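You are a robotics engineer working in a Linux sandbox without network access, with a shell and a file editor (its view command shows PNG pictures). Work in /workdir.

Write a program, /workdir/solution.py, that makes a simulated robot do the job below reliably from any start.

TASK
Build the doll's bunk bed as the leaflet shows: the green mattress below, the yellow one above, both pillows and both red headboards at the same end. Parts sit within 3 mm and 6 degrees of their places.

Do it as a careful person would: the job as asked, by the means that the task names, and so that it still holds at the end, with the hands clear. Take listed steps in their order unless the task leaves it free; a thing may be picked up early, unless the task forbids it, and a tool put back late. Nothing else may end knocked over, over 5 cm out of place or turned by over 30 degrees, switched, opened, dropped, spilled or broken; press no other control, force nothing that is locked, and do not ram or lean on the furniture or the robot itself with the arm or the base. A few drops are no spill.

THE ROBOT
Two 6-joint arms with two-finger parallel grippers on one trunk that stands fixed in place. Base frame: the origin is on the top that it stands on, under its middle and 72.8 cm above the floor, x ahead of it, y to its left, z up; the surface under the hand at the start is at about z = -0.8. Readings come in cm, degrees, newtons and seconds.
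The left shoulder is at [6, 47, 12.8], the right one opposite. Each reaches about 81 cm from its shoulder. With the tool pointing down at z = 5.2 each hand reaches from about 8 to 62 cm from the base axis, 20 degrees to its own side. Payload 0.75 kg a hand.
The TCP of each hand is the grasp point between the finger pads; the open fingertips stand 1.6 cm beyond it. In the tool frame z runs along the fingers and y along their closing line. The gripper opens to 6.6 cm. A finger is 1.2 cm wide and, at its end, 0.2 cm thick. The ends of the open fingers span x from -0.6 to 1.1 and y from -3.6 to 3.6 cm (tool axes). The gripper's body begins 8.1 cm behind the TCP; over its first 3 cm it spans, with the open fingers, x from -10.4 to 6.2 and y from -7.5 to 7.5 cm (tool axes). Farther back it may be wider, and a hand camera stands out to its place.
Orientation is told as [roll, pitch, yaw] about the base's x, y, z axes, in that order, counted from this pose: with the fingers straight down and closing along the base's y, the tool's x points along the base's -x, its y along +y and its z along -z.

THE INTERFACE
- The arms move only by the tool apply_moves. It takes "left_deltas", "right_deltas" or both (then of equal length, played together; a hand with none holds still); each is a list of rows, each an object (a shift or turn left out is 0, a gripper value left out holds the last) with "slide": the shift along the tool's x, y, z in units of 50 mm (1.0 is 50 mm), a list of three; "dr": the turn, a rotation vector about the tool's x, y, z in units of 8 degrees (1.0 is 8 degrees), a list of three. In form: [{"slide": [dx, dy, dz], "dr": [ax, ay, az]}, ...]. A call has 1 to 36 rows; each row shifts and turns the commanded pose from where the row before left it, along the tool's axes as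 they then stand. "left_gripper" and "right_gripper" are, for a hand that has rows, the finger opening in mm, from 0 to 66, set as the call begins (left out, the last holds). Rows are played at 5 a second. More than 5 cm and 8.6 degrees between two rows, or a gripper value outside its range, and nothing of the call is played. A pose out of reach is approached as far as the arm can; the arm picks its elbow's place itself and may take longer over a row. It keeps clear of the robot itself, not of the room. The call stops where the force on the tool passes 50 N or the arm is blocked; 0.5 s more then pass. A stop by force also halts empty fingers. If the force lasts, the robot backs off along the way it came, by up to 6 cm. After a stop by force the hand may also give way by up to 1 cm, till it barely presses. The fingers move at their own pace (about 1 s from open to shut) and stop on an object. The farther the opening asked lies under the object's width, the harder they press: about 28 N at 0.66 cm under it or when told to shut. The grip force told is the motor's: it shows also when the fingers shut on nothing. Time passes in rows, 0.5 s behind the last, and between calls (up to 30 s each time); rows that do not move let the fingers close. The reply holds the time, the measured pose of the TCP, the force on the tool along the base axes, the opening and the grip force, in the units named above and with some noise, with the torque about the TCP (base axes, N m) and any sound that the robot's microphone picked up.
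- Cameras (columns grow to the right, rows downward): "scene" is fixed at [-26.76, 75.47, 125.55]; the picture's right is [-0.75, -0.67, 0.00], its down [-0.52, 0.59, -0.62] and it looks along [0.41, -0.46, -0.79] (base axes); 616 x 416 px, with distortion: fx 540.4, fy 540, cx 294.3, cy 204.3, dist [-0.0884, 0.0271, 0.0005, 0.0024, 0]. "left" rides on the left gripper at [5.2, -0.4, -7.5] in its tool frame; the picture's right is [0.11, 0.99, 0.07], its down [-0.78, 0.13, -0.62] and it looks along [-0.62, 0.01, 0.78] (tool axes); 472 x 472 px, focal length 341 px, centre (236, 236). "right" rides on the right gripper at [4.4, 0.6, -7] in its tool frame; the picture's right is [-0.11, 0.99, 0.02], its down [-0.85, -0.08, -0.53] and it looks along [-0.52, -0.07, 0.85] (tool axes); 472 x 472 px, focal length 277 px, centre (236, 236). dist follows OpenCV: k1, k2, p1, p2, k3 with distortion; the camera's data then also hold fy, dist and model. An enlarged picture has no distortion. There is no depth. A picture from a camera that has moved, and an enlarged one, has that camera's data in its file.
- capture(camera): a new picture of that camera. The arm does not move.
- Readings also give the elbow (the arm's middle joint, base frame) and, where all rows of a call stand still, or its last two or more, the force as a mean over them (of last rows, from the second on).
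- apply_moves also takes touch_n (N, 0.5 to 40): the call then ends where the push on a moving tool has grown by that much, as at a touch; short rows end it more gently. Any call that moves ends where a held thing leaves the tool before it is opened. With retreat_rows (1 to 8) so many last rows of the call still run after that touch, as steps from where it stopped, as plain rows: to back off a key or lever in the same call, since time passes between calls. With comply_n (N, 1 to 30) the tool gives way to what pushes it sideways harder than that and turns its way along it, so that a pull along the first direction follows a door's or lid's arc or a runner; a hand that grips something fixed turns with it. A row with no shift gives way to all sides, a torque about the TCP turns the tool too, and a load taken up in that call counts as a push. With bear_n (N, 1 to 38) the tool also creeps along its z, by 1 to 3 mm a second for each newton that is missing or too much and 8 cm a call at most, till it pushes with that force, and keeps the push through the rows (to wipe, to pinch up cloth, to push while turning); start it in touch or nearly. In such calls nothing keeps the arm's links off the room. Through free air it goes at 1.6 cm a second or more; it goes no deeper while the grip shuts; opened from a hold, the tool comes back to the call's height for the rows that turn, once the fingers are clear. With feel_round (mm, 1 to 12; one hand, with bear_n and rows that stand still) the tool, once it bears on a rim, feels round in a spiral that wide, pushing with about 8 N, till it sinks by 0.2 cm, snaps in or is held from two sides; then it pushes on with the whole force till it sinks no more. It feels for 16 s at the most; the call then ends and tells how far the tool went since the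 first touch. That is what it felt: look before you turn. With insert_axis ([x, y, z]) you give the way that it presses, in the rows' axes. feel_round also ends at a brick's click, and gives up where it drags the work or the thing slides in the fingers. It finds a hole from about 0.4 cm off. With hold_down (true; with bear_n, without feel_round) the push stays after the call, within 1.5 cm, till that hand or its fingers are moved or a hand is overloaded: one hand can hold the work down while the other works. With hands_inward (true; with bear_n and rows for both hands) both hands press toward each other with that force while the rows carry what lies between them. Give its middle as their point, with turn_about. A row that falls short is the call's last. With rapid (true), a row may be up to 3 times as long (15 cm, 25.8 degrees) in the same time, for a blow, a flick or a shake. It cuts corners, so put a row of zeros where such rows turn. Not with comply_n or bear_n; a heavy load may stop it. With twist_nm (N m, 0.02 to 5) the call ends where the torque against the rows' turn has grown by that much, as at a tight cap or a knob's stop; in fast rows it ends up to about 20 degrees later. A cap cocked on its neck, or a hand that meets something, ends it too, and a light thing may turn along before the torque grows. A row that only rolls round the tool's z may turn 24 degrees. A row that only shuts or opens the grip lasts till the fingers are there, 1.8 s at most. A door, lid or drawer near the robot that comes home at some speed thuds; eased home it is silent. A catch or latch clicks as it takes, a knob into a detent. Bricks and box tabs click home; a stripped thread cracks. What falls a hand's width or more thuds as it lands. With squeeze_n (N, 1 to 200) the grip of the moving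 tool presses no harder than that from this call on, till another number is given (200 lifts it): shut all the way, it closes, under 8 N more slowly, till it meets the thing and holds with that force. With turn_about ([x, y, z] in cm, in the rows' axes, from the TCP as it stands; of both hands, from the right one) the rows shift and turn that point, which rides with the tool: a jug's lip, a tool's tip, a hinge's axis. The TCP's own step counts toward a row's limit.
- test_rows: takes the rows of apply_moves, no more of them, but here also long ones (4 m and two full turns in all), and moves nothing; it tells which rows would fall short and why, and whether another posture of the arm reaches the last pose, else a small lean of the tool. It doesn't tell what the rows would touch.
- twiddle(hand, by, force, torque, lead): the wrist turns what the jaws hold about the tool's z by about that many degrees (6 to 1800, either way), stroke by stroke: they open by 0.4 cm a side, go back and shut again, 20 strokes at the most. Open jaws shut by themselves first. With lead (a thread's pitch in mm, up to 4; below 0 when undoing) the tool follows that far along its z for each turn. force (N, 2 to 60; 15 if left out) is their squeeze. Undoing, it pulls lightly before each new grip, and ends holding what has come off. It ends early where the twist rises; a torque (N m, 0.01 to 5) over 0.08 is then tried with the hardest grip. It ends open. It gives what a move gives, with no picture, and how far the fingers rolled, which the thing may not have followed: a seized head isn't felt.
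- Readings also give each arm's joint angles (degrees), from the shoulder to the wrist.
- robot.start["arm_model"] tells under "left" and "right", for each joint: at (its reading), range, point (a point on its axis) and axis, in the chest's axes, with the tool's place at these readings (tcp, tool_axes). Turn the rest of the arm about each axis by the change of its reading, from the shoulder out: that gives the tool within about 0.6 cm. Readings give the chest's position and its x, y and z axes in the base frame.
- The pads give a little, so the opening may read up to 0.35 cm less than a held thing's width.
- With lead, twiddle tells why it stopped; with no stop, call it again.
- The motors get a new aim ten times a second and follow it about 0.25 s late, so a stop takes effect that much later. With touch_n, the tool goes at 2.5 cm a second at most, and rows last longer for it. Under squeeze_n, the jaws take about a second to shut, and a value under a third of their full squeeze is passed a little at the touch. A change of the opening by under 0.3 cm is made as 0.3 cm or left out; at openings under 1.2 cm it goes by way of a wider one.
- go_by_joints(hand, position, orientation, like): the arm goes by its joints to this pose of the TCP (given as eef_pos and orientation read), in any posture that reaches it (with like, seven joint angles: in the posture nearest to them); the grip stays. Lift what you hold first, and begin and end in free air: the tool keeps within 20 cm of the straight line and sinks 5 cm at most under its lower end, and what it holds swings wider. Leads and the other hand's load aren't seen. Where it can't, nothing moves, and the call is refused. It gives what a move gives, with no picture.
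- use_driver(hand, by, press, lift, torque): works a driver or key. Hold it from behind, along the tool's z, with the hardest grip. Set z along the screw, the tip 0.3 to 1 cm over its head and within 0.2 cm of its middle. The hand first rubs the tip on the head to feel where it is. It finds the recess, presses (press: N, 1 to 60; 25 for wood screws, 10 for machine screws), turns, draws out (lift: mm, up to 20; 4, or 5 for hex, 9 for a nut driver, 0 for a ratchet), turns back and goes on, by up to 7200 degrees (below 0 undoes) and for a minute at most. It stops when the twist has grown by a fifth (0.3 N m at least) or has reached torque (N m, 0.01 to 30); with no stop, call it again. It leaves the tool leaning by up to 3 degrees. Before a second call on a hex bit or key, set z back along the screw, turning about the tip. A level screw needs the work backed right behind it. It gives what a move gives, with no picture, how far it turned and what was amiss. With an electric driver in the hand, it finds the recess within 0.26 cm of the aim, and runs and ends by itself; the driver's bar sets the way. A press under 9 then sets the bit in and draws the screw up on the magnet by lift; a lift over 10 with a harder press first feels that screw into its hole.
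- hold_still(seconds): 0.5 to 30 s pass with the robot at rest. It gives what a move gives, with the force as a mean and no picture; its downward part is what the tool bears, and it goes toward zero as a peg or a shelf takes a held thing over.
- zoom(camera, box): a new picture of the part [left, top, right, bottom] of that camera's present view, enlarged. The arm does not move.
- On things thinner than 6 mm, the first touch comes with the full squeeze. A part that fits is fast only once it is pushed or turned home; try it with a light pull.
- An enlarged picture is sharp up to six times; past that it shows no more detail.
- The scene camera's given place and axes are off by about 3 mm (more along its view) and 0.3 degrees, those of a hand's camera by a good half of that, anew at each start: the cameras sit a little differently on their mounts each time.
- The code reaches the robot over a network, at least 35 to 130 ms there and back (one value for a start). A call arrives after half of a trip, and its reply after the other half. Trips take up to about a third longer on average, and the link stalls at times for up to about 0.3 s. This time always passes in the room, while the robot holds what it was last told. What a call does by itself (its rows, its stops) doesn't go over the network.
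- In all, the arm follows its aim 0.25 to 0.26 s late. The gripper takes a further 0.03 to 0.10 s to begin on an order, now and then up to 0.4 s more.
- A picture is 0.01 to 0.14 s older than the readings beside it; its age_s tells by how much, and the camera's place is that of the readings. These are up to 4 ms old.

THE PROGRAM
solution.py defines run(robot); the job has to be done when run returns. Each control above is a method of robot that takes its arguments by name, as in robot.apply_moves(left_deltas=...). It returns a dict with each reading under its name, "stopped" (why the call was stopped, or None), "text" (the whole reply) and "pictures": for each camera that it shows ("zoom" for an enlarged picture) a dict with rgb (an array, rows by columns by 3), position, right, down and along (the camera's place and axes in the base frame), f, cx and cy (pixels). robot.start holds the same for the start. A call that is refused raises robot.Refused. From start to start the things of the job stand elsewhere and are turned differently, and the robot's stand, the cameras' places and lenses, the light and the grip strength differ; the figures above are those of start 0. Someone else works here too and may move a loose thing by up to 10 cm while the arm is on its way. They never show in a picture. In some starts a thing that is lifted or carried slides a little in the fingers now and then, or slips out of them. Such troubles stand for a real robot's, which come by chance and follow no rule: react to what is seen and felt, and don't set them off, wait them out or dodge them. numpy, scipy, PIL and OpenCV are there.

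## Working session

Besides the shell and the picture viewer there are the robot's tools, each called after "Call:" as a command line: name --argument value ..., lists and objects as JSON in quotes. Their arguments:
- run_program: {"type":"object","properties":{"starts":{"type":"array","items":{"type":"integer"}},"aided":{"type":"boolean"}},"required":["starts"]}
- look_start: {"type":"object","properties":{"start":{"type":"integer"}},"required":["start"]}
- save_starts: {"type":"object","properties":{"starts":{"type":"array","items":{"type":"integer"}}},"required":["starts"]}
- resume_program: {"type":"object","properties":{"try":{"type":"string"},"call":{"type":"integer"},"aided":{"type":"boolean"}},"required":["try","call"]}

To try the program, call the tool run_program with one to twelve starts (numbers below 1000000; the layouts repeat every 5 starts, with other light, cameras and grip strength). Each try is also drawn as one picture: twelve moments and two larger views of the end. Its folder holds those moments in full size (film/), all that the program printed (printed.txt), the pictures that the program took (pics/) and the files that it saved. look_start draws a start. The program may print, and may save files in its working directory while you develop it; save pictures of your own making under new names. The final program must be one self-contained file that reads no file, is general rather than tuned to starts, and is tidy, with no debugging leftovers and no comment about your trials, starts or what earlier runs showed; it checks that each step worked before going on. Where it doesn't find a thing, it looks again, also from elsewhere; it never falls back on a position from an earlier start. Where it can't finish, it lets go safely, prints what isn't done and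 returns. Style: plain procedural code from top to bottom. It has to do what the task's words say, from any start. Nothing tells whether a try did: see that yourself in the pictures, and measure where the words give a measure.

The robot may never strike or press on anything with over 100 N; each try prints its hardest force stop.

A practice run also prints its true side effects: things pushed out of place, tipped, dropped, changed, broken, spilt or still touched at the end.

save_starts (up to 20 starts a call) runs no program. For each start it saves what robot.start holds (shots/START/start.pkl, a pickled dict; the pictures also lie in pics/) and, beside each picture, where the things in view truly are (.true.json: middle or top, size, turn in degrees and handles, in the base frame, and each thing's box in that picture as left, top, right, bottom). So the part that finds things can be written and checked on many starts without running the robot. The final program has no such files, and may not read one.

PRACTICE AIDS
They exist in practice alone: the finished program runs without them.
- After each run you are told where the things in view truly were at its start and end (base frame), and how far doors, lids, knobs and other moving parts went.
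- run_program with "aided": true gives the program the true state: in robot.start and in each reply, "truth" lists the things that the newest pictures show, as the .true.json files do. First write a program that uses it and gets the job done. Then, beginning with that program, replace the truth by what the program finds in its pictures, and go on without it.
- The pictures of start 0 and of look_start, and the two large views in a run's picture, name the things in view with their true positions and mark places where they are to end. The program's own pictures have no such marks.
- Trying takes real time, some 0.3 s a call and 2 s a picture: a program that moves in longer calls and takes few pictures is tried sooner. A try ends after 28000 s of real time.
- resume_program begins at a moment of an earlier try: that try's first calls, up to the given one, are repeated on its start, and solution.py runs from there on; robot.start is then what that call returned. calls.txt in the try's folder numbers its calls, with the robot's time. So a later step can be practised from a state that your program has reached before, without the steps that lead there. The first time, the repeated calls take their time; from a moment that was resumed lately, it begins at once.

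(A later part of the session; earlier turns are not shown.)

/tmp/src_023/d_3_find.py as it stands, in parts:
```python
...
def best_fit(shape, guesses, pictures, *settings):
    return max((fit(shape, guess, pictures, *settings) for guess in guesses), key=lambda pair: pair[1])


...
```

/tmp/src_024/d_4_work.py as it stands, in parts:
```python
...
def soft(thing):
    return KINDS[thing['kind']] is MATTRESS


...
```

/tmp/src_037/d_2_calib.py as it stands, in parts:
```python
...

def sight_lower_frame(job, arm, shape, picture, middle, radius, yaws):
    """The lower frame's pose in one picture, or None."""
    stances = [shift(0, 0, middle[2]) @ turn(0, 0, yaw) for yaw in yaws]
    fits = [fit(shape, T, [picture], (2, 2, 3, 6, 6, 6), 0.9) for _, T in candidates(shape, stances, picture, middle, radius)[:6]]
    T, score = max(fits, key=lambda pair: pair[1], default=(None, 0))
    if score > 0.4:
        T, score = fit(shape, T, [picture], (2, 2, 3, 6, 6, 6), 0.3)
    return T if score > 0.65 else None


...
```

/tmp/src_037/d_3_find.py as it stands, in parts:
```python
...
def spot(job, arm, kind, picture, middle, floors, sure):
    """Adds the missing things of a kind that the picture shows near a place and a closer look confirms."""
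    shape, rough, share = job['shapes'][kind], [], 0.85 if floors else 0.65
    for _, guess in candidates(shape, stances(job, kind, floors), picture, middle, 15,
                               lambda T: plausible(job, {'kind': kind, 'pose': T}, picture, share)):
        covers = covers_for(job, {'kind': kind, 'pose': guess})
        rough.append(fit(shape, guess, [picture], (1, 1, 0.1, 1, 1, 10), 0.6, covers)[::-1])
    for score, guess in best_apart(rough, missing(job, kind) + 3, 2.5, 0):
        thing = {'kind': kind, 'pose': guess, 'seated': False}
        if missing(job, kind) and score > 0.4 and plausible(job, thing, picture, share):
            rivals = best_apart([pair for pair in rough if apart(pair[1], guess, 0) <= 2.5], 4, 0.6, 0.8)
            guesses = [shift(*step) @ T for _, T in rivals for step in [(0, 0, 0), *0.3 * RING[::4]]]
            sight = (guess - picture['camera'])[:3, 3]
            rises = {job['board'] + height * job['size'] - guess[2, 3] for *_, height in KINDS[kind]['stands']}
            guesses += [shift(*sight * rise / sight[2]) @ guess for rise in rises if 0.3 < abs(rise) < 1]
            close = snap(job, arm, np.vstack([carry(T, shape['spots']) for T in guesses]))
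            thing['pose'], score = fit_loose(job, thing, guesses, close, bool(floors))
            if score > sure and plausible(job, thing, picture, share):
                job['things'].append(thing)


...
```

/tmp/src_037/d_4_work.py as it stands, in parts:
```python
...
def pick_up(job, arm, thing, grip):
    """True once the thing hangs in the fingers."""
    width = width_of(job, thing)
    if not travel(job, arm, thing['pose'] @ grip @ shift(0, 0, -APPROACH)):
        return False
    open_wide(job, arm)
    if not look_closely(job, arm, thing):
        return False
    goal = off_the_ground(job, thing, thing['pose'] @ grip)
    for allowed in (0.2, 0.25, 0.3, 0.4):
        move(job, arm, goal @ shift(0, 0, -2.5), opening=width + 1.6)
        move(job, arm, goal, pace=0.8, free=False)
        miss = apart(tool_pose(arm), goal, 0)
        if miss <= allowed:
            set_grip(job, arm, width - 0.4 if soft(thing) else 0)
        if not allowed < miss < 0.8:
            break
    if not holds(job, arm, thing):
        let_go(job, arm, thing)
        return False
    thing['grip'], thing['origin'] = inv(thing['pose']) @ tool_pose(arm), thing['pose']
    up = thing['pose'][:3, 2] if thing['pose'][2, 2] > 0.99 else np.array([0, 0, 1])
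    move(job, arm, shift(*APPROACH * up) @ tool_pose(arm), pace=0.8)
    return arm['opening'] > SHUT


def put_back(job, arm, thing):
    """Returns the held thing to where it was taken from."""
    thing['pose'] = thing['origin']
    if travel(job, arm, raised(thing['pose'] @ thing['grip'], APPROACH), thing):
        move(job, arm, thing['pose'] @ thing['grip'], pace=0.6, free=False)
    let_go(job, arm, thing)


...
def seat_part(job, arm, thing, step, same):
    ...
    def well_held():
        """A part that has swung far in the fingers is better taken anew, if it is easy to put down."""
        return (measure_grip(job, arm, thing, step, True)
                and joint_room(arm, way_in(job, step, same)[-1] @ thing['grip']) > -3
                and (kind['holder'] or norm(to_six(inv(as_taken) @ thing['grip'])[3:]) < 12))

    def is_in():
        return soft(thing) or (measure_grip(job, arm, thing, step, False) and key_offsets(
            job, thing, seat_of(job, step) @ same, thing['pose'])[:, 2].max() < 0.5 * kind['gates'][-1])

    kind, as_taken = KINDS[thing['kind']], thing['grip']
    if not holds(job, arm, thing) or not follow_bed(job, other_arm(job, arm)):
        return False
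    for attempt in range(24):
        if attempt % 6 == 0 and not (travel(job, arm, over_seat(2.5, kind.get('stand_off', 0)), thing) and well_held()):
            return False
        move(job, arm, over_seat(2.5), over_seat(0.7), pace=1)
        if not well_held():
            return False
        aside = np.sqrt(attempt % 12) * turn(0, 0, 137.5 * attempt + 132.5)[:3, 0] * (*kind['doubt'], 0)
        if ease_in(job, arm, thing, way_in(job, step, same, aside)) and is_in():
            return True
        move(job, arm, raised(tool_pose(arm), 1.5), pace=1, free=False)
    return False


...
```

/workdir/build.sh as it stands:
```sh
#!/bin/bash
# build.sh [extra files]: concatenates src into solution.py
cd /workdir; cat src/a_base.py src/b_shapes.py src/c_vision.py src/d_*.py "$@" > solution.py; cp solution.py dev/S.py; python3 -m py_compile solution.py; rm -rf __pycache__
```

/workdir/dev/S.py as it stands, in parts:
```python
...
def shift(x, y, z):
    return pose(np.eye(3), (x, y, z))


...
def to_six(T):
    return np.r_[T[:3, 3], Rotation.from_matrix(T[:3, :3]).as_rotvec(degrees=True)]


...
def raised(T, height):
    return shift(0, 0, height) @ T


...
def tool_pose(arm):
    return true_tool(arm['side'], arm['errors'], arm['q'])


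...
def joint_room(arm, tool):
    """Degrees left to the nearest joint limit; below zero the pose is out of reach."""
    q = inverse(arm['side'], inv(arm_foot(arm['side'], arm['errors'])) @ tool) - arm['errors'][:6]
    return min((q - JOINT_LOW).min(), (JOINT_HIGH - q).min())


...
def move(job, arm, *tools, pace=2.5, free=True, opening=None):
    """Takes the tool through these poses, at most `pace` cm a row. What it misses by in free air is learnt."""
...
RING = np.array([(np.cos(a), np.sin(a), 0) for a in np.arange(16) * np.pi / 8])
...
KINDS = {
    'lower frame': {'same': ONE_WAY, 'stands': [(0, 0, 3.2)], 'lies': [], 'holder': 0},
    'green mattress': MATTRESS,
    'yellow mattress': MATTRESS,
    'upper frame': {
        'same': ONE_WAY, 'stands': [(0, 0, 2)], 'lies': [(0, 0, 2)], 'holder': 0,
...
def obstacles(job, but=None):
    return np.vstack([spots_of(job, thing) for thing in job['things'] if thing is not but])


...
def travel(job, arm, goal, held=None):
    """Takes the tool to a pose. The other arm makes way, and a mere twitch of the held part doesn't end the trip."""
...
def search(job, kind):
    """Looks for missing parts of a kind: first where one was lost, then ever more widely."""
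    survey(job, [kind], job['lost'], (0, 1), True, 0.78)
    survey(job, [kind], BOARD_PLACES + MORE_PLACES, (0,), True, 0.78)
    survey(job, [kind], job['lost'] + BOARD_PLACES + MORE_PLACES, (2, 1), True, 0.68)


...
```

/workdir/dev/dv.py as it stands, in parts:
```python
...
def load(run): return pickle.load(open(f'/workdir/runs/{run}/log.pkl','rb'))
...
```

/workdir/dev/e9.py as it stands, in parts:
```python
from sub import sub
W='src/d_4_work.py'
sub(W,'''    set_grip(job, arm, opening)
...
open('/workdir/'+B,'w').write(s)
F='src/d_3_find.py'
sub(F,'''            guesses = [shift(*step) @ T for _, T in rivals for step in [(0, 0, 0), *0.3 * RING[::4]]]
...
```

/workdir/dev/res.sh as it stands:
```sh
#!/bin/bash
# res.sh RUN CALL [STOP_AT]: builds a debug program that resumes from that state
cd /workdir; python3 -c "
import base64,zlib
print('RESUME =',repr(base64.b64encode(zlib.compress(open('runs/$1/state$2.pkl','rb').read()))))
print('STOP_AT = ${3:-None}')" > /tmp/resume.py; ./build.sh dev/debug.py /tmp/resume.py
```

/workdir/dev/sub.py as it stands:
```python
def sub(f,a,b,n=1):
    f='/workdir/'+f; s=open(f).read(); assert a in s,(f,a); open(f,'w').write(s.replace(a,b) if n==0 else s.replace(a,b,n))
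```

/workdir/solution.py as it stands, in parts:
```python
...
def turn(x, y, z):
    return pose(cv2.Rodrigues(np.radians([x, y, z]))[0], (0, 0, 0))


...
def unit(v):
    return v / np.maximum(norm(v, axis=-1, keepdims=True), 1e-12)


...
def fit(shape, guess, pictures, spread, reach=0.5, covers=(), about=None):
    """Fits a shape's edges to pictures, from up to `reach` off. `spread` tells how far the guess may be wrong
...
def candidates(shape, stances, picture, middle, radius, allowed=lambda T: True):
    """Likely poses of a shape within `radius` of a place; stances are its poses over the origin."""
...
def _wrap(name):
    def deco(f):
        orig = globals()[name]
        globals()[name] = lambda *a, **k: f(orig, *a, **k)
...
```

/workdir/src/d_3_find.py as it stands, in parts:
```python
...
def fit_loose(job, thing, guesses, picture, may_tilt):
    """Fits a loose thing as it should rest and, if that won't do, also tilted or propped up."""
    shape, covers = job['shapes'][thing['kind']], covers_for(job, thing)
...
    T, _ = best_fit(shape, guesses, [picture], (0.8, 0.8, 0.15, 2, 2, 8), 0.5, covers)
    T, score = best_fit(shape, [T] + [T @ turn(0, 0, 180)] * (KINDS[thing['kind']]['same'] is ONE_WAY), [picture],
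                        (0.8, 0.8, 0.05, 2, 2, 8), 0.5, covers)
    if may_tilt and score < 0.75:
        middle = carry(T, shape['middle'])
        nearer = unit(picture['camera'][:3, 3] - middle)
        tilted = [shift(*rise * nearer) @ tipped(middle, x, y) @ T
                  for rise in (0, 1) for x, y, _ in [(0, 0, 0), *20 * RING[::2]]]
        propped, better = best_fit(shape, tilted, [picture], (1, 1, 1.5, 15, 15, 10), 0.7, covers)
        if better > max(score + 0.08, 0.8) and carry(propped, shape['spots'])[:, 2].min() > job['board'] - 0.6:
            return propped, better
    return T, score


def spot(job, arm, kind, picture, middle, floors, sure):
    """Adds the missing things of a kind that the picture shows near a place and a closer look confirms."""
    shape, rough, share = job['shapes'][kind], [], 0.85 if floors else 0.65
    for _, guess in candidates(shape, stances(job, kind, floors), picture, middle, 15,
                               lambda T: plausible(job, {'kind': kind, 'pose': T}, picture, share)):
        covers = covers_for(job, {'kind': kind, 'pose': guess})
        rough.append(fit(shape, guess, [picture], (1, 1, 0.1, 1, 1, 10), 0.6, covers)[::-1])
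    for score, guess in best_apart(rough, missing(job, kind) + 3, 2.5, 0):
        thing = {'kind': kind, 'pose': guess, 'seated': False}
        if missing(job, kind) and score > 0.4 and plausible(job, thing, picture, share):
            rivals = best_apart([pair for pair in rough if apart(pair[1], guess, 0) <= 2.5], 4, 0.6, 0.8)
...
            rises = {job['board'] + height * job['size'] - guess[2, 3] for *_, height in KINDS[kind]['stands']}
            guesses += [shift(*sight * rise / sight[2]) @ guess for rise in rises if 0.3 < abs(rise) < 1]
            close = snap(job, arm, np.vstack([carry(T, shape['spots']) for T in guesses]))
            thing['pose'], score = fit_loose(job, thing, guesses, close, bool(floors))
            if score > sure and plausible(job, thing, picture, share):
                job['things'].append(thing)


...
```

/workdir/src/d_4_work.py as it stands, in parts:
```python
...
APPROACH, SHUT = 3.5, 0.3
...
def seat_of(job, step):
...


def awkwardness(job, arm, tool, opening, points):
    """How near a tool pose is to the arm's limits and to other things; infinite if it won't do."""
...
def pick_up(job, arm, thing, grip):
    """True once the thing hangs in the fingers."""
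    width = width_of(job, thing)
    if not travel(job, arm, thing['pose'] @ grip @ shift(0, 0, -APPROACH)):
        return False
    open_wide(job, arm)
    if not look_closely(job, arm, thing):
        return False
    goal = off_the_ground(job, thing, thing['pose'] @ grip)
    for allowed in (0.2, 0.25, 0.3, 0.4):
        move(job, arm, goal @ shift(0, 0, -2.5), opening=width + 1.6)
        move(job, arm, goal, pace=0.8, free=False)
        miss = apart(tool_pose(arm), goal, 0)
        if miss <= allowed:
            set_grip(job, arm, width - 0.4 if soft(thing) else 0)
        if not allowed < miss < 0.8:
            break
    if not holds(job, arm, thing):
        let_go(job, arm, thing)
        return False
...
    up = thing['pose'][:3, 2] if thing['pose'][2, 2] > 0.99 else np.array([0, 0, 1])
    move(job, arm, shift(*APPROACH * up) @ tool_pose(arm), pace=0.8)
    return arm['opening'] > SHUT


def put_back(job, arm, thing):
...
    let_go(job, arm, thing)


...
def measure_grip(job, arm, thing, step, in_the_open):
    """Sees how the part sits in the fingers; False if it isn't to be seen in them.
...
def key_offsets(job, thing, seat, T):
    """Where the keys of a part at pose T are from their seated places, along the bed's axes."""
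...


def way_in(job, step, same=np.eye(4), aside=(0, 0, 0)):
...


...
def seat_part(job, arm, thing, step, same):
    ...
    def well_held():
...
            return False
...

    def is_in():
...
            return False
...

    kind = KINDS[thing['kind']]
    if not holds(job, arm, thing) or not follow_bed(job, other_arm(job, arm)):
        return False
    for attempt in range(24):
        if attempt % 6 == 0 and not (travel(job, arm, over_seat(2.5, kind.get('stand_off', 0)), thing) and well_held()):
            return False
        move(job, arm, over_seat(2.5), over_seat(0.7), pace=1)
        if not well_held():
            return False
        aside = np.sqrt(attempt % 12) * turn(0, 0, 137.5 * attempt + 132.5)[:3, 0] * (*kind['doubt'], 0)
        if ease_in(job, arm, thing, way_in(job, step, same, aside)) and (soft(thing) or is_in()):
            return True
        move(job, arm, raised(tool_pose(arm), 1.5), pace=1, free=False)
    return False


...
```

```bash
cd /workdir/dev && cat > e10.py <<'E'
from sub import sub
W='src/d_4_work.py'
sub(W,'''        """A part that has swung far in the fingers is better taken anew, if it is easy to put down."""
        return (measure_grip(job, arm, thing, step, True)
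                and joint_room(arm, way_in(job, step, same)[-1] @ thing['grip']) > -3
                and (kind['holder'] or norm(to_six(inv(as_taken) @ thing['grip'])[3:]) < 12))
''','''        """A part that has swung awkwardly in the fingers is better taken anew, if it is easy to put down."""
        if not measure_grip(job, arm, thing, step, True):
            return False
        tool = way_in(job, step, same)[-1] @ thing['grip']
        swing = norm(to_six(inv(thing['as_taken']) @ thing['grip'])[3:])
        if kind['holder'] or swing < 10:
            return joint_room(arm, tool) > -3
        return swing < 25 and awkwardness(job, arm, tool, arm['opening'], obstacles(job, thing)) < np.inf
''')
sub(W,'''        return soft(thing) or (measure_grip(job, arm, thing, step, False) and key_offsets(
            job, thing, seat_of(job, step) @ same, thing['pose'])[:, 2].max() < 0.5 * kind['gates'][-1])

    kind, as_taken = KINDS[thing['kind']], thing['grip']
''','''        if not measure_grip(job, arm, thing, step, False):
            return False
        heights = key_offsets(job, thing, seat_of(job, step) @ same, thing['pose'])[:, 2]
        return heights.max() < min(kind['gates'][-1] - 0.24, 0.58)

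    kind = KINDS[thing['kind']]
''')
sub(W,"same, aside)) and is_in():","same, aside)) and (soft(thing) or is_in()):")
sub(W,'''    thing['grip'], thing['origin'] = inv(thing['pose']) @ tool_pose(arm), thing['pose']
''','''    thing['origin'] = thing['pose']
    thing['grip'] = thing['as_taken'] = inv(thing['pose']) @ tool_pose(arm)
''')
sub(W,'''    """Returns the held thing to where it was taken from."""
    thing['pose'] = thing['origin']
    if travel(job, arm, raised(thing['pose'] @ thing['grip'], APPROACH), thing):
        move(job, arm, thing['pose'] @ thing['grip'], pace=0.6, free=False)
''','''    """Returns the held thing to where it was taken from. Where the hand has no room to make up for a swing,
    it goes back as it came, and the thing is pushed straight as it lands."""
    thing['pose'], tool = thing['origin'], thing['origin'] @ thing['grip']
    if awkwardness(job, arm, tool, arm['opening'], obstacles(job, thing)) == np.inf:
        tool = thing['origin'] @ thing['as_taken']
    if travel(job, arm, raised(tool, APPROACH), thing):
        move(job, arm, tool, pace=0.6, free=False)
''')
F='src/d_3_find.py'
sub(F,'''    T, _ = best_fit(shape, guesses, [picture], (0.8, 0.8, 0.15, 2, 2, 8), 0.5, covers)
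''','''    guesses = [shift(*step) @ guess for guess in guesses for step in [(0, 0, 0), *0.35 * RING[::4]]]
    T, _ = best_fit(shape, guesses, [picture], (0.8, 0.8, 0.15, 2, 2, 8), 0.5, covers)
''')
sub(F,'''            guesses = [shift(*step) @ T for _, T in rivals for step in [(0, 0, 0), *0.3 * RING[::4]]]
            sight = (guess - picture['camera'])[:3, 3]
''','''            guesses, sight = [T for _, T in rivals], (guess - picture['camera'])[:3, 3]
''')
E
python3 e10.py; cd ..; ./build.sh dev/debug.py
cat > /tmp/mv.py <<'E'
import glob,pickle,numpy as np,re
from collections import defaultdict
P=defaultdict(list)
for d in sorted(glob.glob('/workdir/runs/02[3-79]_*')+glob.glob('/workdir/runs/03[67]_*')):
    st=sorted(glob.glob(d+'/state*.pkl'),key=lambda s:int(s.split('state')[1][:-4]))
    if not st: continue
    job=pickle.load(open(st[-1],'rb'))[1]; n=int(d.split('start')[1])
    for t in job['things']:
        T=t.get('origin',t['pose']); P[n%5,t['kind']].append((d[-11:],T[:2,3]))
for (l,k),v in sorted(P.items()):
    X=np.array([p for _,p in v])
    for r,p in v:
        if (np.linalg.norm(X-p,axis=1)<1).sum()<3: print(l,k,r,p.round(1))
E
python3 /tmp/mv.py; ls runs/037_start60 | head -30
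```

```text
0 green mattress /023_start0 [24.9  2.8]
0 guard rail /023_start0 [21.2  4.9]
0 lower frame 024_start10 [26.6  4.1]
0 post /023_start0 [27.6 10.8]
0 post /023_start0 [29.  -4.5]
0 post /023_start0 [22.1 -5.2]
0 post /023_start0 [20.7 10.1]
0 slat /023_start0 [24.9  2.8]
0 slat /023_start0 [24.4  7.4]
0 slat /023_start0 [25.3 -1.9]
0 upper frame /023_start0 [24.9  2.8]
0 yellow mattress /023_start0 [24.9  2.8]
1 green mattress /023_start6 [24.4 -1. ]
1 green mattress /024_start6 [24.3 -1.3]
1 guard rail /023_start6 [21.   1.7]
1 lower frame /024_start6 [29.9 -3.4]
1 post /023_start6 [27.4 -9.2]
1 post /023_start6 [21.5  7.1]
1 post /023_start6 [28.6  6.5]
1 post /023_start6 [20.3 -8.7]
1 post 029_start46 [ 27.7 -17.9]
1 slat /023_start6 [24.4 -1.1]
1 slat /023_start6 [24.8  3.7]
1 slat /023_start6 [24.  -5.9]
1 slat /024_start6 [24.8  3.6]
1 upper frame /023_start6 [24.4 -1.1]
1 yellow mattress /023_start6 [24.4 -1.1]
2 post 027_start42 [28.8  9.4]
3 green mattress /023_start3 [22.5  1. ]
3 green mattress 029_start53 [22.3  1.3]
3 post /023_start3 [18.6 -6.6]
3 post /023_start3 [19.4  8.9]
3 post /023_start3 [26.4  8.6]
3 post /023_start3 [25.6 -6.9]
3 post /024_start3 [ 31.8 -18.4]
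3 post 029_start48 [31.6  6.6]
4 green mattress /023_start4 [25.5  3.2]
4 guard rail /023_start4 [22.   5.7]
4 lower frame /024_start9 [26.5  3.4]
4 post /023_start4 [29.1 11. ]
4 post /023_start4 [22.  11.1]
4 post /023_start4 [29.  -4.7]
4 post /023_start4 [21.9 -4.6]
4 slat /023_start4 [25.5  8. ]
4 slat /023_start4 [25.5  3.2]
4 slat /023_start4 [25.5 -1.6]
4 upper frame /023_start4 [25.5  3.2]
4 yellow mattress /023_start4 [25.5  3.2]
calls.txt
film
film.png
log.pkl
log.txt
pics
printed.txt
solution.py
state108.pkl
state146.pkl
state183.pkl
state220.pkl
state259.pkl
state302.pkl
state382.pkl
state423.pkl
state463.pkl
state497.pkl
state555.pkl
state76.pkl
```

```bash
cd /workdir && cat > dev/bumps.py <<'E'
import sys,re,glob,numpy as np
for pat in sys.argv[1:]:
  for d in sorted(glob.glob(f'/workdir/runs/{pat}*')):
    kind=None; L=open(d+'/log.txt').read().split('\n')
    for i,l in enumerate(L):
        m=re.search(r"STEP \('([^']*)'",l)
        if m: kind=m[1]
        m=re.search(r"miss \[([^\]]*)\] \[([^\]]*)\] F \[([^\]]*)\]",l)
        if m and kind:
            a=np.array(m[1].split(),float); F=np.array(m[3].split(','),float)
            if (np.linalg.norm(a)>.6 and 'ease' not in L[i+1]) or abs(F[2])>14: print(d[-11:],kind,l[:170])
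E
python3 dev/bumps.py 036 037
```

```text
036_start51 guard rail [1443/120]     move r [33.2 -20.6 5.2] miss [0.23 0.03 1.14] [0.7 -0.6 0] F [-2.0, -3.4, 29.8] t 1129.3
036_start51 guard rail [1480/123]     move r [20.9 2.1 18.6] [20.9 2.1 16.8] miss [-0.04 0.05 0.63] [0.5 -0.3 0.2] F [2.9, 10.6, 3.5] t 1162.4
036_start52 post [333/48]     move l [28.6 -6.8 9.4] miss [0.17 -0.03 0.29] [-0.2 -0.1 0.2] F [3.6, -8.2, 14.2] t 282.1
036_start52 post [499/58]     move l [21.5 9.3 9.3] miss [0.05 -0.02 0.27] [-0.1 0.2 0.2] F [1.1, -0.9, 16.0] t 428.0
036_start52 guard rail [1122/88]     move r [21.4 3.6 19] miss [0.11 -0.03 -0.84] [-0.2 0.3 -0.4] F [-2.2, -7.7, -4.2] t 907.0
036_start55 slat [630/87]     move r [24.8 6.8 15.9] [24.8 6.8 14] miss [-0.07 -0.13 -0.61] [-0.4 0.2 0] F [1.2, 4.7, 2.1] t 513.0
036_start57 post [478/64]     move l [21.5 9.3 9.2] miss [0.15 -0.19 0.37] [-0.4 -0.3 0.1] F [-0.3, -2.6, 16.5] t 403.5
036_start58 upper frame [576/79]     move l [36.2 22 2.8] miss [0.17 -0.01 0.21] [-0.1 -0.1 -0.2] F [-0.6, -1.6, 14.7] t 485.1
037_start60 post [340/65]     move l [38.5 31.6 14.1] [29.7 31.6 14.1] [29.7 -5 14.1] [29.7 -5 12.6] miss [0.1 0.04 0.88] [-0.5 -0.1 0.2] F [4.2, -9.6, 1.9] t 258.5
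037_start60 post [345/66]     move l [29.7 -5.1 12.5] [29.7 -5.1 10.7] miss [-0.04 0.03 -0.76] [0.5 0.2 0] F [2.7, -3.5, 3.2] t 261.5
037_start61 slat [911/82]     move r [20 -16.6 2.5] miss [0.4 1.19 1.93] [4.1 -1.3 -0.6] F [-1.9, -0.5, 26.3] t 724.8
037_start62 post [499/60]     move l [21.5 9.5 9.2] miss [0.02 -0.02 0.33] [-0.1 -0.1 0] F [-1.6, -0.3, 15.4] t 416.2
037_start63 slat [659/75]     move r [23.1 5.5 17] [23.1 5.5 15.2] miss [-0.13 -0.01 0.65] [0.5 -0.3 -0.1] F [3.0, 9.3, 2.2] t 525.6
037_start63 slat [664/76]     move r [23.1 5.5 16.5] [23.1 5.5 14.7] miss [-0.04 -0.04 -0.61] [-0.1 0.1 0.1] F [2.4, 9.5, 2.5] t 528.9
037_start64 post [507/62]     move l [22.2 10.5 9] miss [0.16 -0.24 0.33] [-0.2 -0.3 -0.1] F [1.3, -1.9, 15.1] t 401.2
037_start66 post [548/73]     move l [21.5 6.9 8.8] miss [0.1 -0.12 0.36] [-0.2 -0.2 -0.1] F [0.8, -3.0, 14.7] t 438.8
037_start67 post [505/73]     move l [21.5 9.4 9.1] miss [0.09 -0.15 0.41] [-0.5 0 0.3] F [0.6, 0.2, 15.1] t 400.1
```

```bash
cd /workdir/dev && python3 - <<'E'
from sub import sub
W='src/d_4_work.py'
sub(W,'for attempt in range(24):','for attempt in range(36):')
sub(W,'np.sqrt(attempt % 12)','np.sqrt(attempt % 18)')
E
cd ..; dev/res.sh 037_start61 420 9; sed -i "s/min(kind\['gates'\]\[-1\] - 0.24, 0.58)/0.5 * kind['gates'][-1]/" solution.py; grep -n "0.5 \* kind\['gates" solution.py
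```

```text
1358:        return heights.max() < 0.5 * kind['gates'][-1]
```

Call:
resume_program --try "037_start61" --call 420

```text
start 61: the program ran to its end; ended at 700 s after 39 calls; force stops 0; side effects: the hand isn't clear of bunk upper; picture: runs/038_start61/film.png
truly, at the start (base frame, cm): bed post middle [42.7, 25.9, 5.2], turned -1.0 degrees; bed post middle [42.4, 22.1, 5.2], turned 104.0 degrees; bed post middle [42.1, 18.2, 5.2], turned -67.0 degrees; bed post middle [41.8, 14.4, 5.2], turned -43.0 degrees; upper bunk frame middle [33.8, 21.0, 2.5], turned 84.0 degrees; bed slat middle [19.5, -16.7, 1.3], turned -95.0 degrees; bed slat middle [19.1, -21.5, 1.3], turned 85.0 degrees; bed slat middle [18.7, -26.3, 1.3], turned 85.0 degrees; green mattress middle [22.1, 21.8, 1.5], turned -95.0 degrees; yellow mattress middle [21.5, -34.8, 1.5], turned -5.0 degrees; guard rail middle [32.7, -21.2, 2.5], turned 85.0 degrees; bunk ladder middle [32.7, -33.3, 7.4], turned -95.0 degrees; lower bunk frame middle [24.1, -1.1, 3.1], turned -95.0 degrees; blue work board middle [31.4, -1.7, 0.8], turned -95.0 degrees; leaflet middle [61.0, 34.6, 12.6], turned -95.0 degrees; toy crane jib middle [78.2, -17.4, 13.8], turned to 0.0 degrees (shut 0.0, open 90.0)
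truly, at the end (base frame, cm): bed post middle [27.1, -9.3, 6.8], turned -26.0 degrees; bed post middle [21.2, 7.0, 6.8], turned 73.0 degrees; bed post middle [20.0, -8.8, 6.8], turned -96.0 degrees; bed post middle [28.3, 6.4, 6.8], turned -75.0 degrees; upper bunk frame middle [24.1, -1.2, 12.6], turned -94.0 degrees; bed slat middle [23.8, -6.0, 11.0], turned -94.0 degrees; bed slat middle [24.5, 3.6, 11.0], turned 86.0 degrees; bed slat middle [24.2, -1.2, 11.0], turned 86.0 degrees; green mattress middle [24.2, -1.1, 3.8], turned -94.0 degrees; yellow mattress middle [21.5, -34.8, 1.5], turned -5.0 degrees; guard rail middle [32.7, -21.2, 2.5], turned 85.0 degrees; bunk ladder middle [32.7, -33.3, 7.4], turned -95.0 degrees; lower bunk frame middle [24.1, -1.1, 3.1], turned -94.0 degrees; blue work board middle [31.4, -1.7, 0.8], turned -95.0 degrees
truly, parts that move: toy crane jib turns from 0 (shut) to 90 (open) degrees: 0 at the start, 0 to 0 on the way, 0 at the end
```

```bash
cd /workdir && dev/res.sh 037_start61 420 9 && cat >> solution.py <<'E'
_once = [1]
@_wrap('ease_in')
def _(orig, job, arm, thing, way):
    if not _once: return orig(job, arm, thing, way)
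    _once.pop()
    tool = shift(*job['bed'][:3, 1] * -0.5) @ way[0] @ thing['grip']
    move(job, arm, raised(tool, 2), raised(tool, -0.7), pace=0.5, free=False)
    return False
E
```

```text
(no output)
```

Call:
resume_program --try "037_start61" --call 420

```text
start 61: the program ran to its end; ended at 749 s after 73 calls; force stops 0; side effects: the hand isn't clear of bunk upper; picture: runs/039_start61/film.png
truly, at the start (base frame, cm): bed post middle [42.7, 25.9, 5.2], turned -1.0 degrees; bed post middle [42.4, 22.1, 5.2], turned 104.0 degrees; bed post middle [42.1, 18.2, 5.2], turned -67.0 degrees; bed post middle [41.8, 14.4, 5.2], turned -43.0 degrees; upper bunk frame middle [33.8, 21.0, 2.5], turned 84.0 degrees; bed slat middle [19.5, -16.7, 1.3], turned -95.0 degrees; bed slat middle [19.1, -21.5, 1.3], turned 85.0 degrees; bed slat middle [18.7, -26.3, 1.3], turned 85.0 degrees; green mattress middle [22.1, 21.8, 1.5], turned -95.0 degrees; yellow mattress middle [21.5, -34.8, 1.5], turned -5.0 degrees; guard rail middle [32.7, -21.2, 2.5], turned 85.0 degrees; bunk ladder middle [32.7, -33.3, 7.4], turned -95.0 degrees; lower bunk frame middle [24.1, -1.1, 3.1], turned -95.0 degrees; blue work board middle [31.4, -1.7, 0.8], turned -95.0 degrees; leaflet middle [61.0, 34.6, 12.6], turned -95.0 degrees; toy crane jib middle [78.2, -17.4, 13.8], turned to 0.0 degrees (shut 0.0, open 90.0)
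truly, at the end (base frame, cm): bed post middle [27.1, -9.3, 6.8], turned -26.0 degrees; bed post middle [21.2, 7.0, 6.8], turned 73.0 degrees; bed post middle [20.0, -8.8, 6.8], turned -96.0 degrees; bed post middle [28.3, 6.4, 6.8], turned -75.0 degrees; upper bunk frame middle [24.2, -1.2, 12.6], turned -94.0 degrees; bed slat middle [23.8, -6.0, 11.0], turned -94.0 degrees; bed slat middle [24.5, 3.6, 11.0], turned 86.0 degrees; bed slat middle [24.2, -1.2, 11.0], turned 86.0 degrees; green mattress middle [24.2, -1.1, 3.8], turned -94.0 degrees; yellow mattress middle [21.5, -34.8, 1.5], turned -5.0 degrees; guard rail middle [32.7, -21.2, 2.5], turned 85.0 degrees; bunk ladder middle [32.7, -33.3, 7.4], turned -95.0 degrees; lower bunk frame middle [24.1, -1.1, 3.1], turned -94.0 degrees; blue work board middle [31.4, -1.7, 0.8], turned -95.0 degrees
truly, parts that move: toy crane jib turns from 0 (shut) to 90 (open) degrees: 0 at the start, 0 to 0 on the way, 0 at the end
```

```bash
cd /workdir && cut -c1-200 runs/039_start61/log.txt | tail -n +9 | head -70
```

```text
[15/1]     move r [19.5 -16.6 6.1] miss [-0.06 -0.18 -0.24] [-0.5 0.1 -0.2] F [0.0, 0.3, -5.5] t 670.7
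[15/1] PICK slat True 1.62
[20/1]     move r [19.4 -16.7 16.6] [23.5 -6 16.6] miss [0.01 -0.04 0.15] [0.2 -0.1 -0.1] F [-1.9, -6.7, -0.9] t 675.1
[23/1]   meas True 1.62 #3:92,0.90 n1:0.80 d [0.1 0 -0.1 -0.8 0 0.4] off [0.1 0.11 4.47 -0.11 -13.17 -0.02] reg [0.03 -0.09 0]
[25/1]     move r [23.7 -6 16.5] [23.7 -6 14.7] miss [-0.01 0.03 0.2] [0.5 0.2 0.1] F [-0.7, 1.3, 3.3] t 677.9
[28/2]   meas True 1.62 #7:89,0.88 n1:0.83 d [0 0 0 -0.3 0.1 0.3] off [0.15 0.01 2.66 0.41 -12.92 0.01] reg [0.03 -0.09 0.03]
[35/2]     move r [24.2 -6 14.4] [24.2 -6 11.7] miss [0.14 0.14 0.64] [0.5 -0.7 0.5] F [-1.2, 3.0, 7.5] t 682.5
[38/2]     move r [24.3 -5.9 13.9] miss [-0.02 0 -0.15] [-0.3 0.1 0.2] F [-0.3, 0.1, -5.2] t 684.3
[41/2]     move r [23.7 -6 16.5] [23.7 -6 14.7] miss [0.02 0.08 0.08] [0.2 -0.1 -0.1] F [0.3, 1.1, 2.3] t 687.3
[47/5]   meas True 1.62 #11:89,0.88 n84:0.78 d [0.7 0 -0.2 -0.2 -31.3 0.2] off [0.14 -0.01 2.76 -31.32 -12 -2.94] reg [0.04 -0.08 0.03]
[47/5] PUTBACK slat
[54/5]     move r [23.7 -6 16.3] [19.4 -16.6 16.3] [19.4 -16.6 6.1] miss [0.04 0.01 0.05] [-0.2 -0.3 0] F [-1.1, 1.7, 3.4] t 695.5
[58/5]     move r [19.4 -16.6 2.6] miss [0.34 0.04 0.33] [0.2 -0.4 -0.1] F [1.7, -0.6, 9.2] t 698.6
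[64/5]     grip 4.12 4.1 0.0
[66/5]     move r [18 -16.4 5.9] miss [-0.05 -0.07 -0.23] [-0.2 0 0] F [1.1, -0.3, -6.4] t 708.0
[67/5]     grip 6.6 6.59 0.1
[67/5] STEP ('slat', 'upper frame', (-5, 0, -1.2)) call 455
[67/5] plan slat (3.27, 'right', 'lean', -30) [85 -69 115 -44 51 123]
[68/5]     move r [17.8 -16.4 5.5] miss [0 0 -0.06] [-0.2 0 0] F [-0.5, 1.3, 3.5] t 711.4
[69/6]   look True #15:0.87,0.87,0.87,0.87,0.87 [-0.09 0.34 0 1.49 0.18 -0.08]
[70/6]     move r [18.4 -16.4 4.7] miss [-0.04 0.08 0.01] [0.1 0.1 -0.1] F [-0.3, 2.1, 4.2] t 713.1
[71/6]     move r [19.7 -16.5 2.5] miss [-0.06 -0.01 0.04] [0.2 -0.1 0.2] F [-0.8, 1.4, 3.3] t 715.2
[73/6]     grip 0 1.62 33.1
[76/6]     move r [19.6 -16.5 6] miss [-0.09 -0.1 -0.16] [-0.2 0.2 0.1] F [-0.3, -0.4, -4.6] t 719.8
[76/6] PICK slat True 1.62
[81/6]     move r [19.5 -16.6 16.5] [23.5 -6 16.5] miss [-0.08 0 0.01] [0.1 0.3 -0.1] F [-2.1, -7.3, -1.6] t 724.2
[83/6]   meas True 1.62 #17:91,0.91 n1:0.76 d [0 0 0 -0.6 1.4 0.2] off [0.15 0.09 4.29 1.63 -12.67 0.08] reg [0.04 -0.09 0.02]
[86/6]     move r [23.5 -6 16.4] [23.5 -6 14.6] miss [0.1 -0.03 0.11] [0.2 -0.3 -0.1] F [-0.3, 1.4, 3.2] t 727.0
[88/7]   meas True 1.62 #21:93,0.89 n1:0.75 d [0 0 0 -0.5 0.1 0.2] off [0.1 -0.14 2.56 -0.18 -12.77 -0.06] reg [0.06 -0.08 0.04]
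[91/7]     move r [23.5 -6 16.1] [23.5 -6 14.2] miss [0.02 0.03 0.16] [0.3 0.1 0.3] F [-1.2, 1.6, 3.7] t 730.2
[98/7]     move r [23.4 -6.5 12.4] miss [0.06 0.08 0.21] [0 -0.2 -0.1] F [0.0, 8.8, 2.0] t 734.3
[102/7]     move r [23.5 -6.2 12] miss [0.01 0.04 0.26] [0.3 0 0.2] F [-1.6, -7.0, 1.1] t 736.1
[102/7]   ease True draws 3 [0.05 -0.02 2.04] [-0.05 -0.03 0.94] [-0.06 -0.05 0.19] end [0.05 0 0.01]
[104/7]   bed True #27:0.77 [-0.19 -0.02 0 0 0 0.23]
[105/7]   meas True 1.62 #25:65,0.77 n1:0.79 d [0 0.1 -0.1 0.3 0.8 0.6] off [0.02 0.09 0.17 0.79 -5.33 -0.75] reg [0.08 -0.02 0.03]
[116/7]     grip 2.42 2.4 0.1
[120/7]     move r [21.6 -6.2 15.3] miss [0.02 0.03 -0.19] [-0.4 0.2 0.2] F [1.3, -0.5, -5.0] t 745.9
[121/7]     grip 6.6 6.59 0.1
[123/7]   bed True #31:0.91 [0.17 0.05 0 0 0 -0.12]
[124/8] SEAT slat True #29:0.93,0.85,0.86 [0.02 0.03 0 -0.59 0.64 0.01]
[124/8] STEP ('yellow mattress', 'upper frame', (0, 0, -0.8)) call 493
```

```bash
cd /workdir; awk 'length>120{print FILENAME": "FNR": "$0}' src/*.py; python3 -m pyflakes --version 2>/dev/null; python3 -m pycodestyle --version 2>/dev/null; ./build.sh; python3 - <<'E'
import ast,re
s=open('/workdir/solution.py').read(); t=ast.parse(s)
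names=[n.name for n in t.body if isinstance(n,ast.FunctionDef)]+[x.id for n in t.body if isinstance(n,ast.Assign) for tg in n.targets for x in ast.walk(tg) if isinstance(x,ast.Name)]
print([n for n in names if len(re.findall(r'\b'+n+r'\b',s))<2])
for f in ast.walk(t):
    if isinstance(f,ast.FunctionDef):
        used={x.id for x in ast.walk(f) if isinstance(x,ast.Name) and isinstance(x.ctx,ast.Load)}
        un=[a.arg for a in f.args.args if a.arg not in used]+[x.id for x in ast.walk(f) if isinstance(x,ast.Name) and isinstance(x.ctx,ast.Store) and x.id not in used and x.id!='_']
        if un: print(f.name,un)
E
```

```text
src/d_1_space.py: 50:     sight = mount[:3, :3] @ unit(np.array([tips[0] / tips[2], 0.6 * tips[1] / tips[2] - 0.2 * arm['pixels'] / arm['f'], 1]))
src/d_2_calib.py: 41:     fits = [fit(shape, T, [picture], (2, 2, 3, 6, 6, 6), 0.9) for _, T in candidates(shape, stances, picture, middle, radius)[:6]]
src/d_4_work.py: 50:         return lost + awkwardness(job, arm, shallow, min(width + 1.6, 6.6), points) if lost < kind['bite'] + 0.3 else np.inf
['run']
sight_lower_frame ['job', 'arm']
```

```bash
cd /workdir/dev && cat > e11.py <<'E'
from sub import sub
sub('src/d_1_space.py','''    sight = mount[:3, :3] @ unit(np.array([tips[0] / tips[2], 0.6 * tips[1] / tips[2] - 0.2 * arm['pixels'] / arm['f'], 1]))
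''','''    sight = mount[:3, :3] @ unit(tips / tips[2] * (1, 0.6, 1) - (0, 0.2 * arm['pixels'] / arm['f'], 0))
''')
C='src/d_2_calib.py'
sub(C,'def sight_lower_frame(job, arm, shape,','def sight_lower_frame(shape,')
sub(C,'sight_lower_frame(job, arm, shape,','sight_lower_frame(shape,',0)
sub(C,'''    stances = [shift(0, 0, middle[2]) @ turn(0, 0, yaw) for yaw in yaws]
    fits = [fit(shape, T, [picture], (2, 2, 3, 6, 6, 6), 0.9) for _, T in candidates(shape, stances, picture, middle, radius)[:6]]
''','''    likely = candidates(shape, [shift(0, 0, middle[2]) @ turn(0, 0, yaw) for yaw in yaws], picture, middle, radius)
    fits = [fit(shape, T, [picture], (2, 2, 3, 6, 6, 6), 0.9) for _, T in likely[:6]]
''')
sub('src/d_4_work.py','''        return lost + awkwardness(job, arm, shallow, min(width + 1.6, 6.6), points) if lost < kind['bite'] + 0.3 else np.inf
''','''        if lost > kind['bite'] + 0.3:
            return np.inf
        return lost + awkwardness(job, arm, shallow, min(width + 1.6, 6.6), points)
''')
E
python3 e11.py; cd ..; ./build.sh dev/debug.py; grep -n "sight_lower_frame" -A1 solution.py | cut -c1-140; rm -rf /tmp/src_040; cp -r src /tmp/src_040
```

```text
850:def sight_lower_frame(shape, picture, middle, radius, yaws):
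851-    """The lower frame's pose in one picture, or None."""
--
886:                bed = sight_lower_frame(shape, snap(job, arm), middle, 9, range(0, 360, 6))
887-                if bed is not None and (not sightings or apart(bed, job['bed'], 10) < 14):
--
903:            bed = sight_lower_frame(shape, picture, job['bed'][:3, 3], 3,
904-                                    heading(job['bed'][:, 0]) + np.arange(-6, 7, 3))
```

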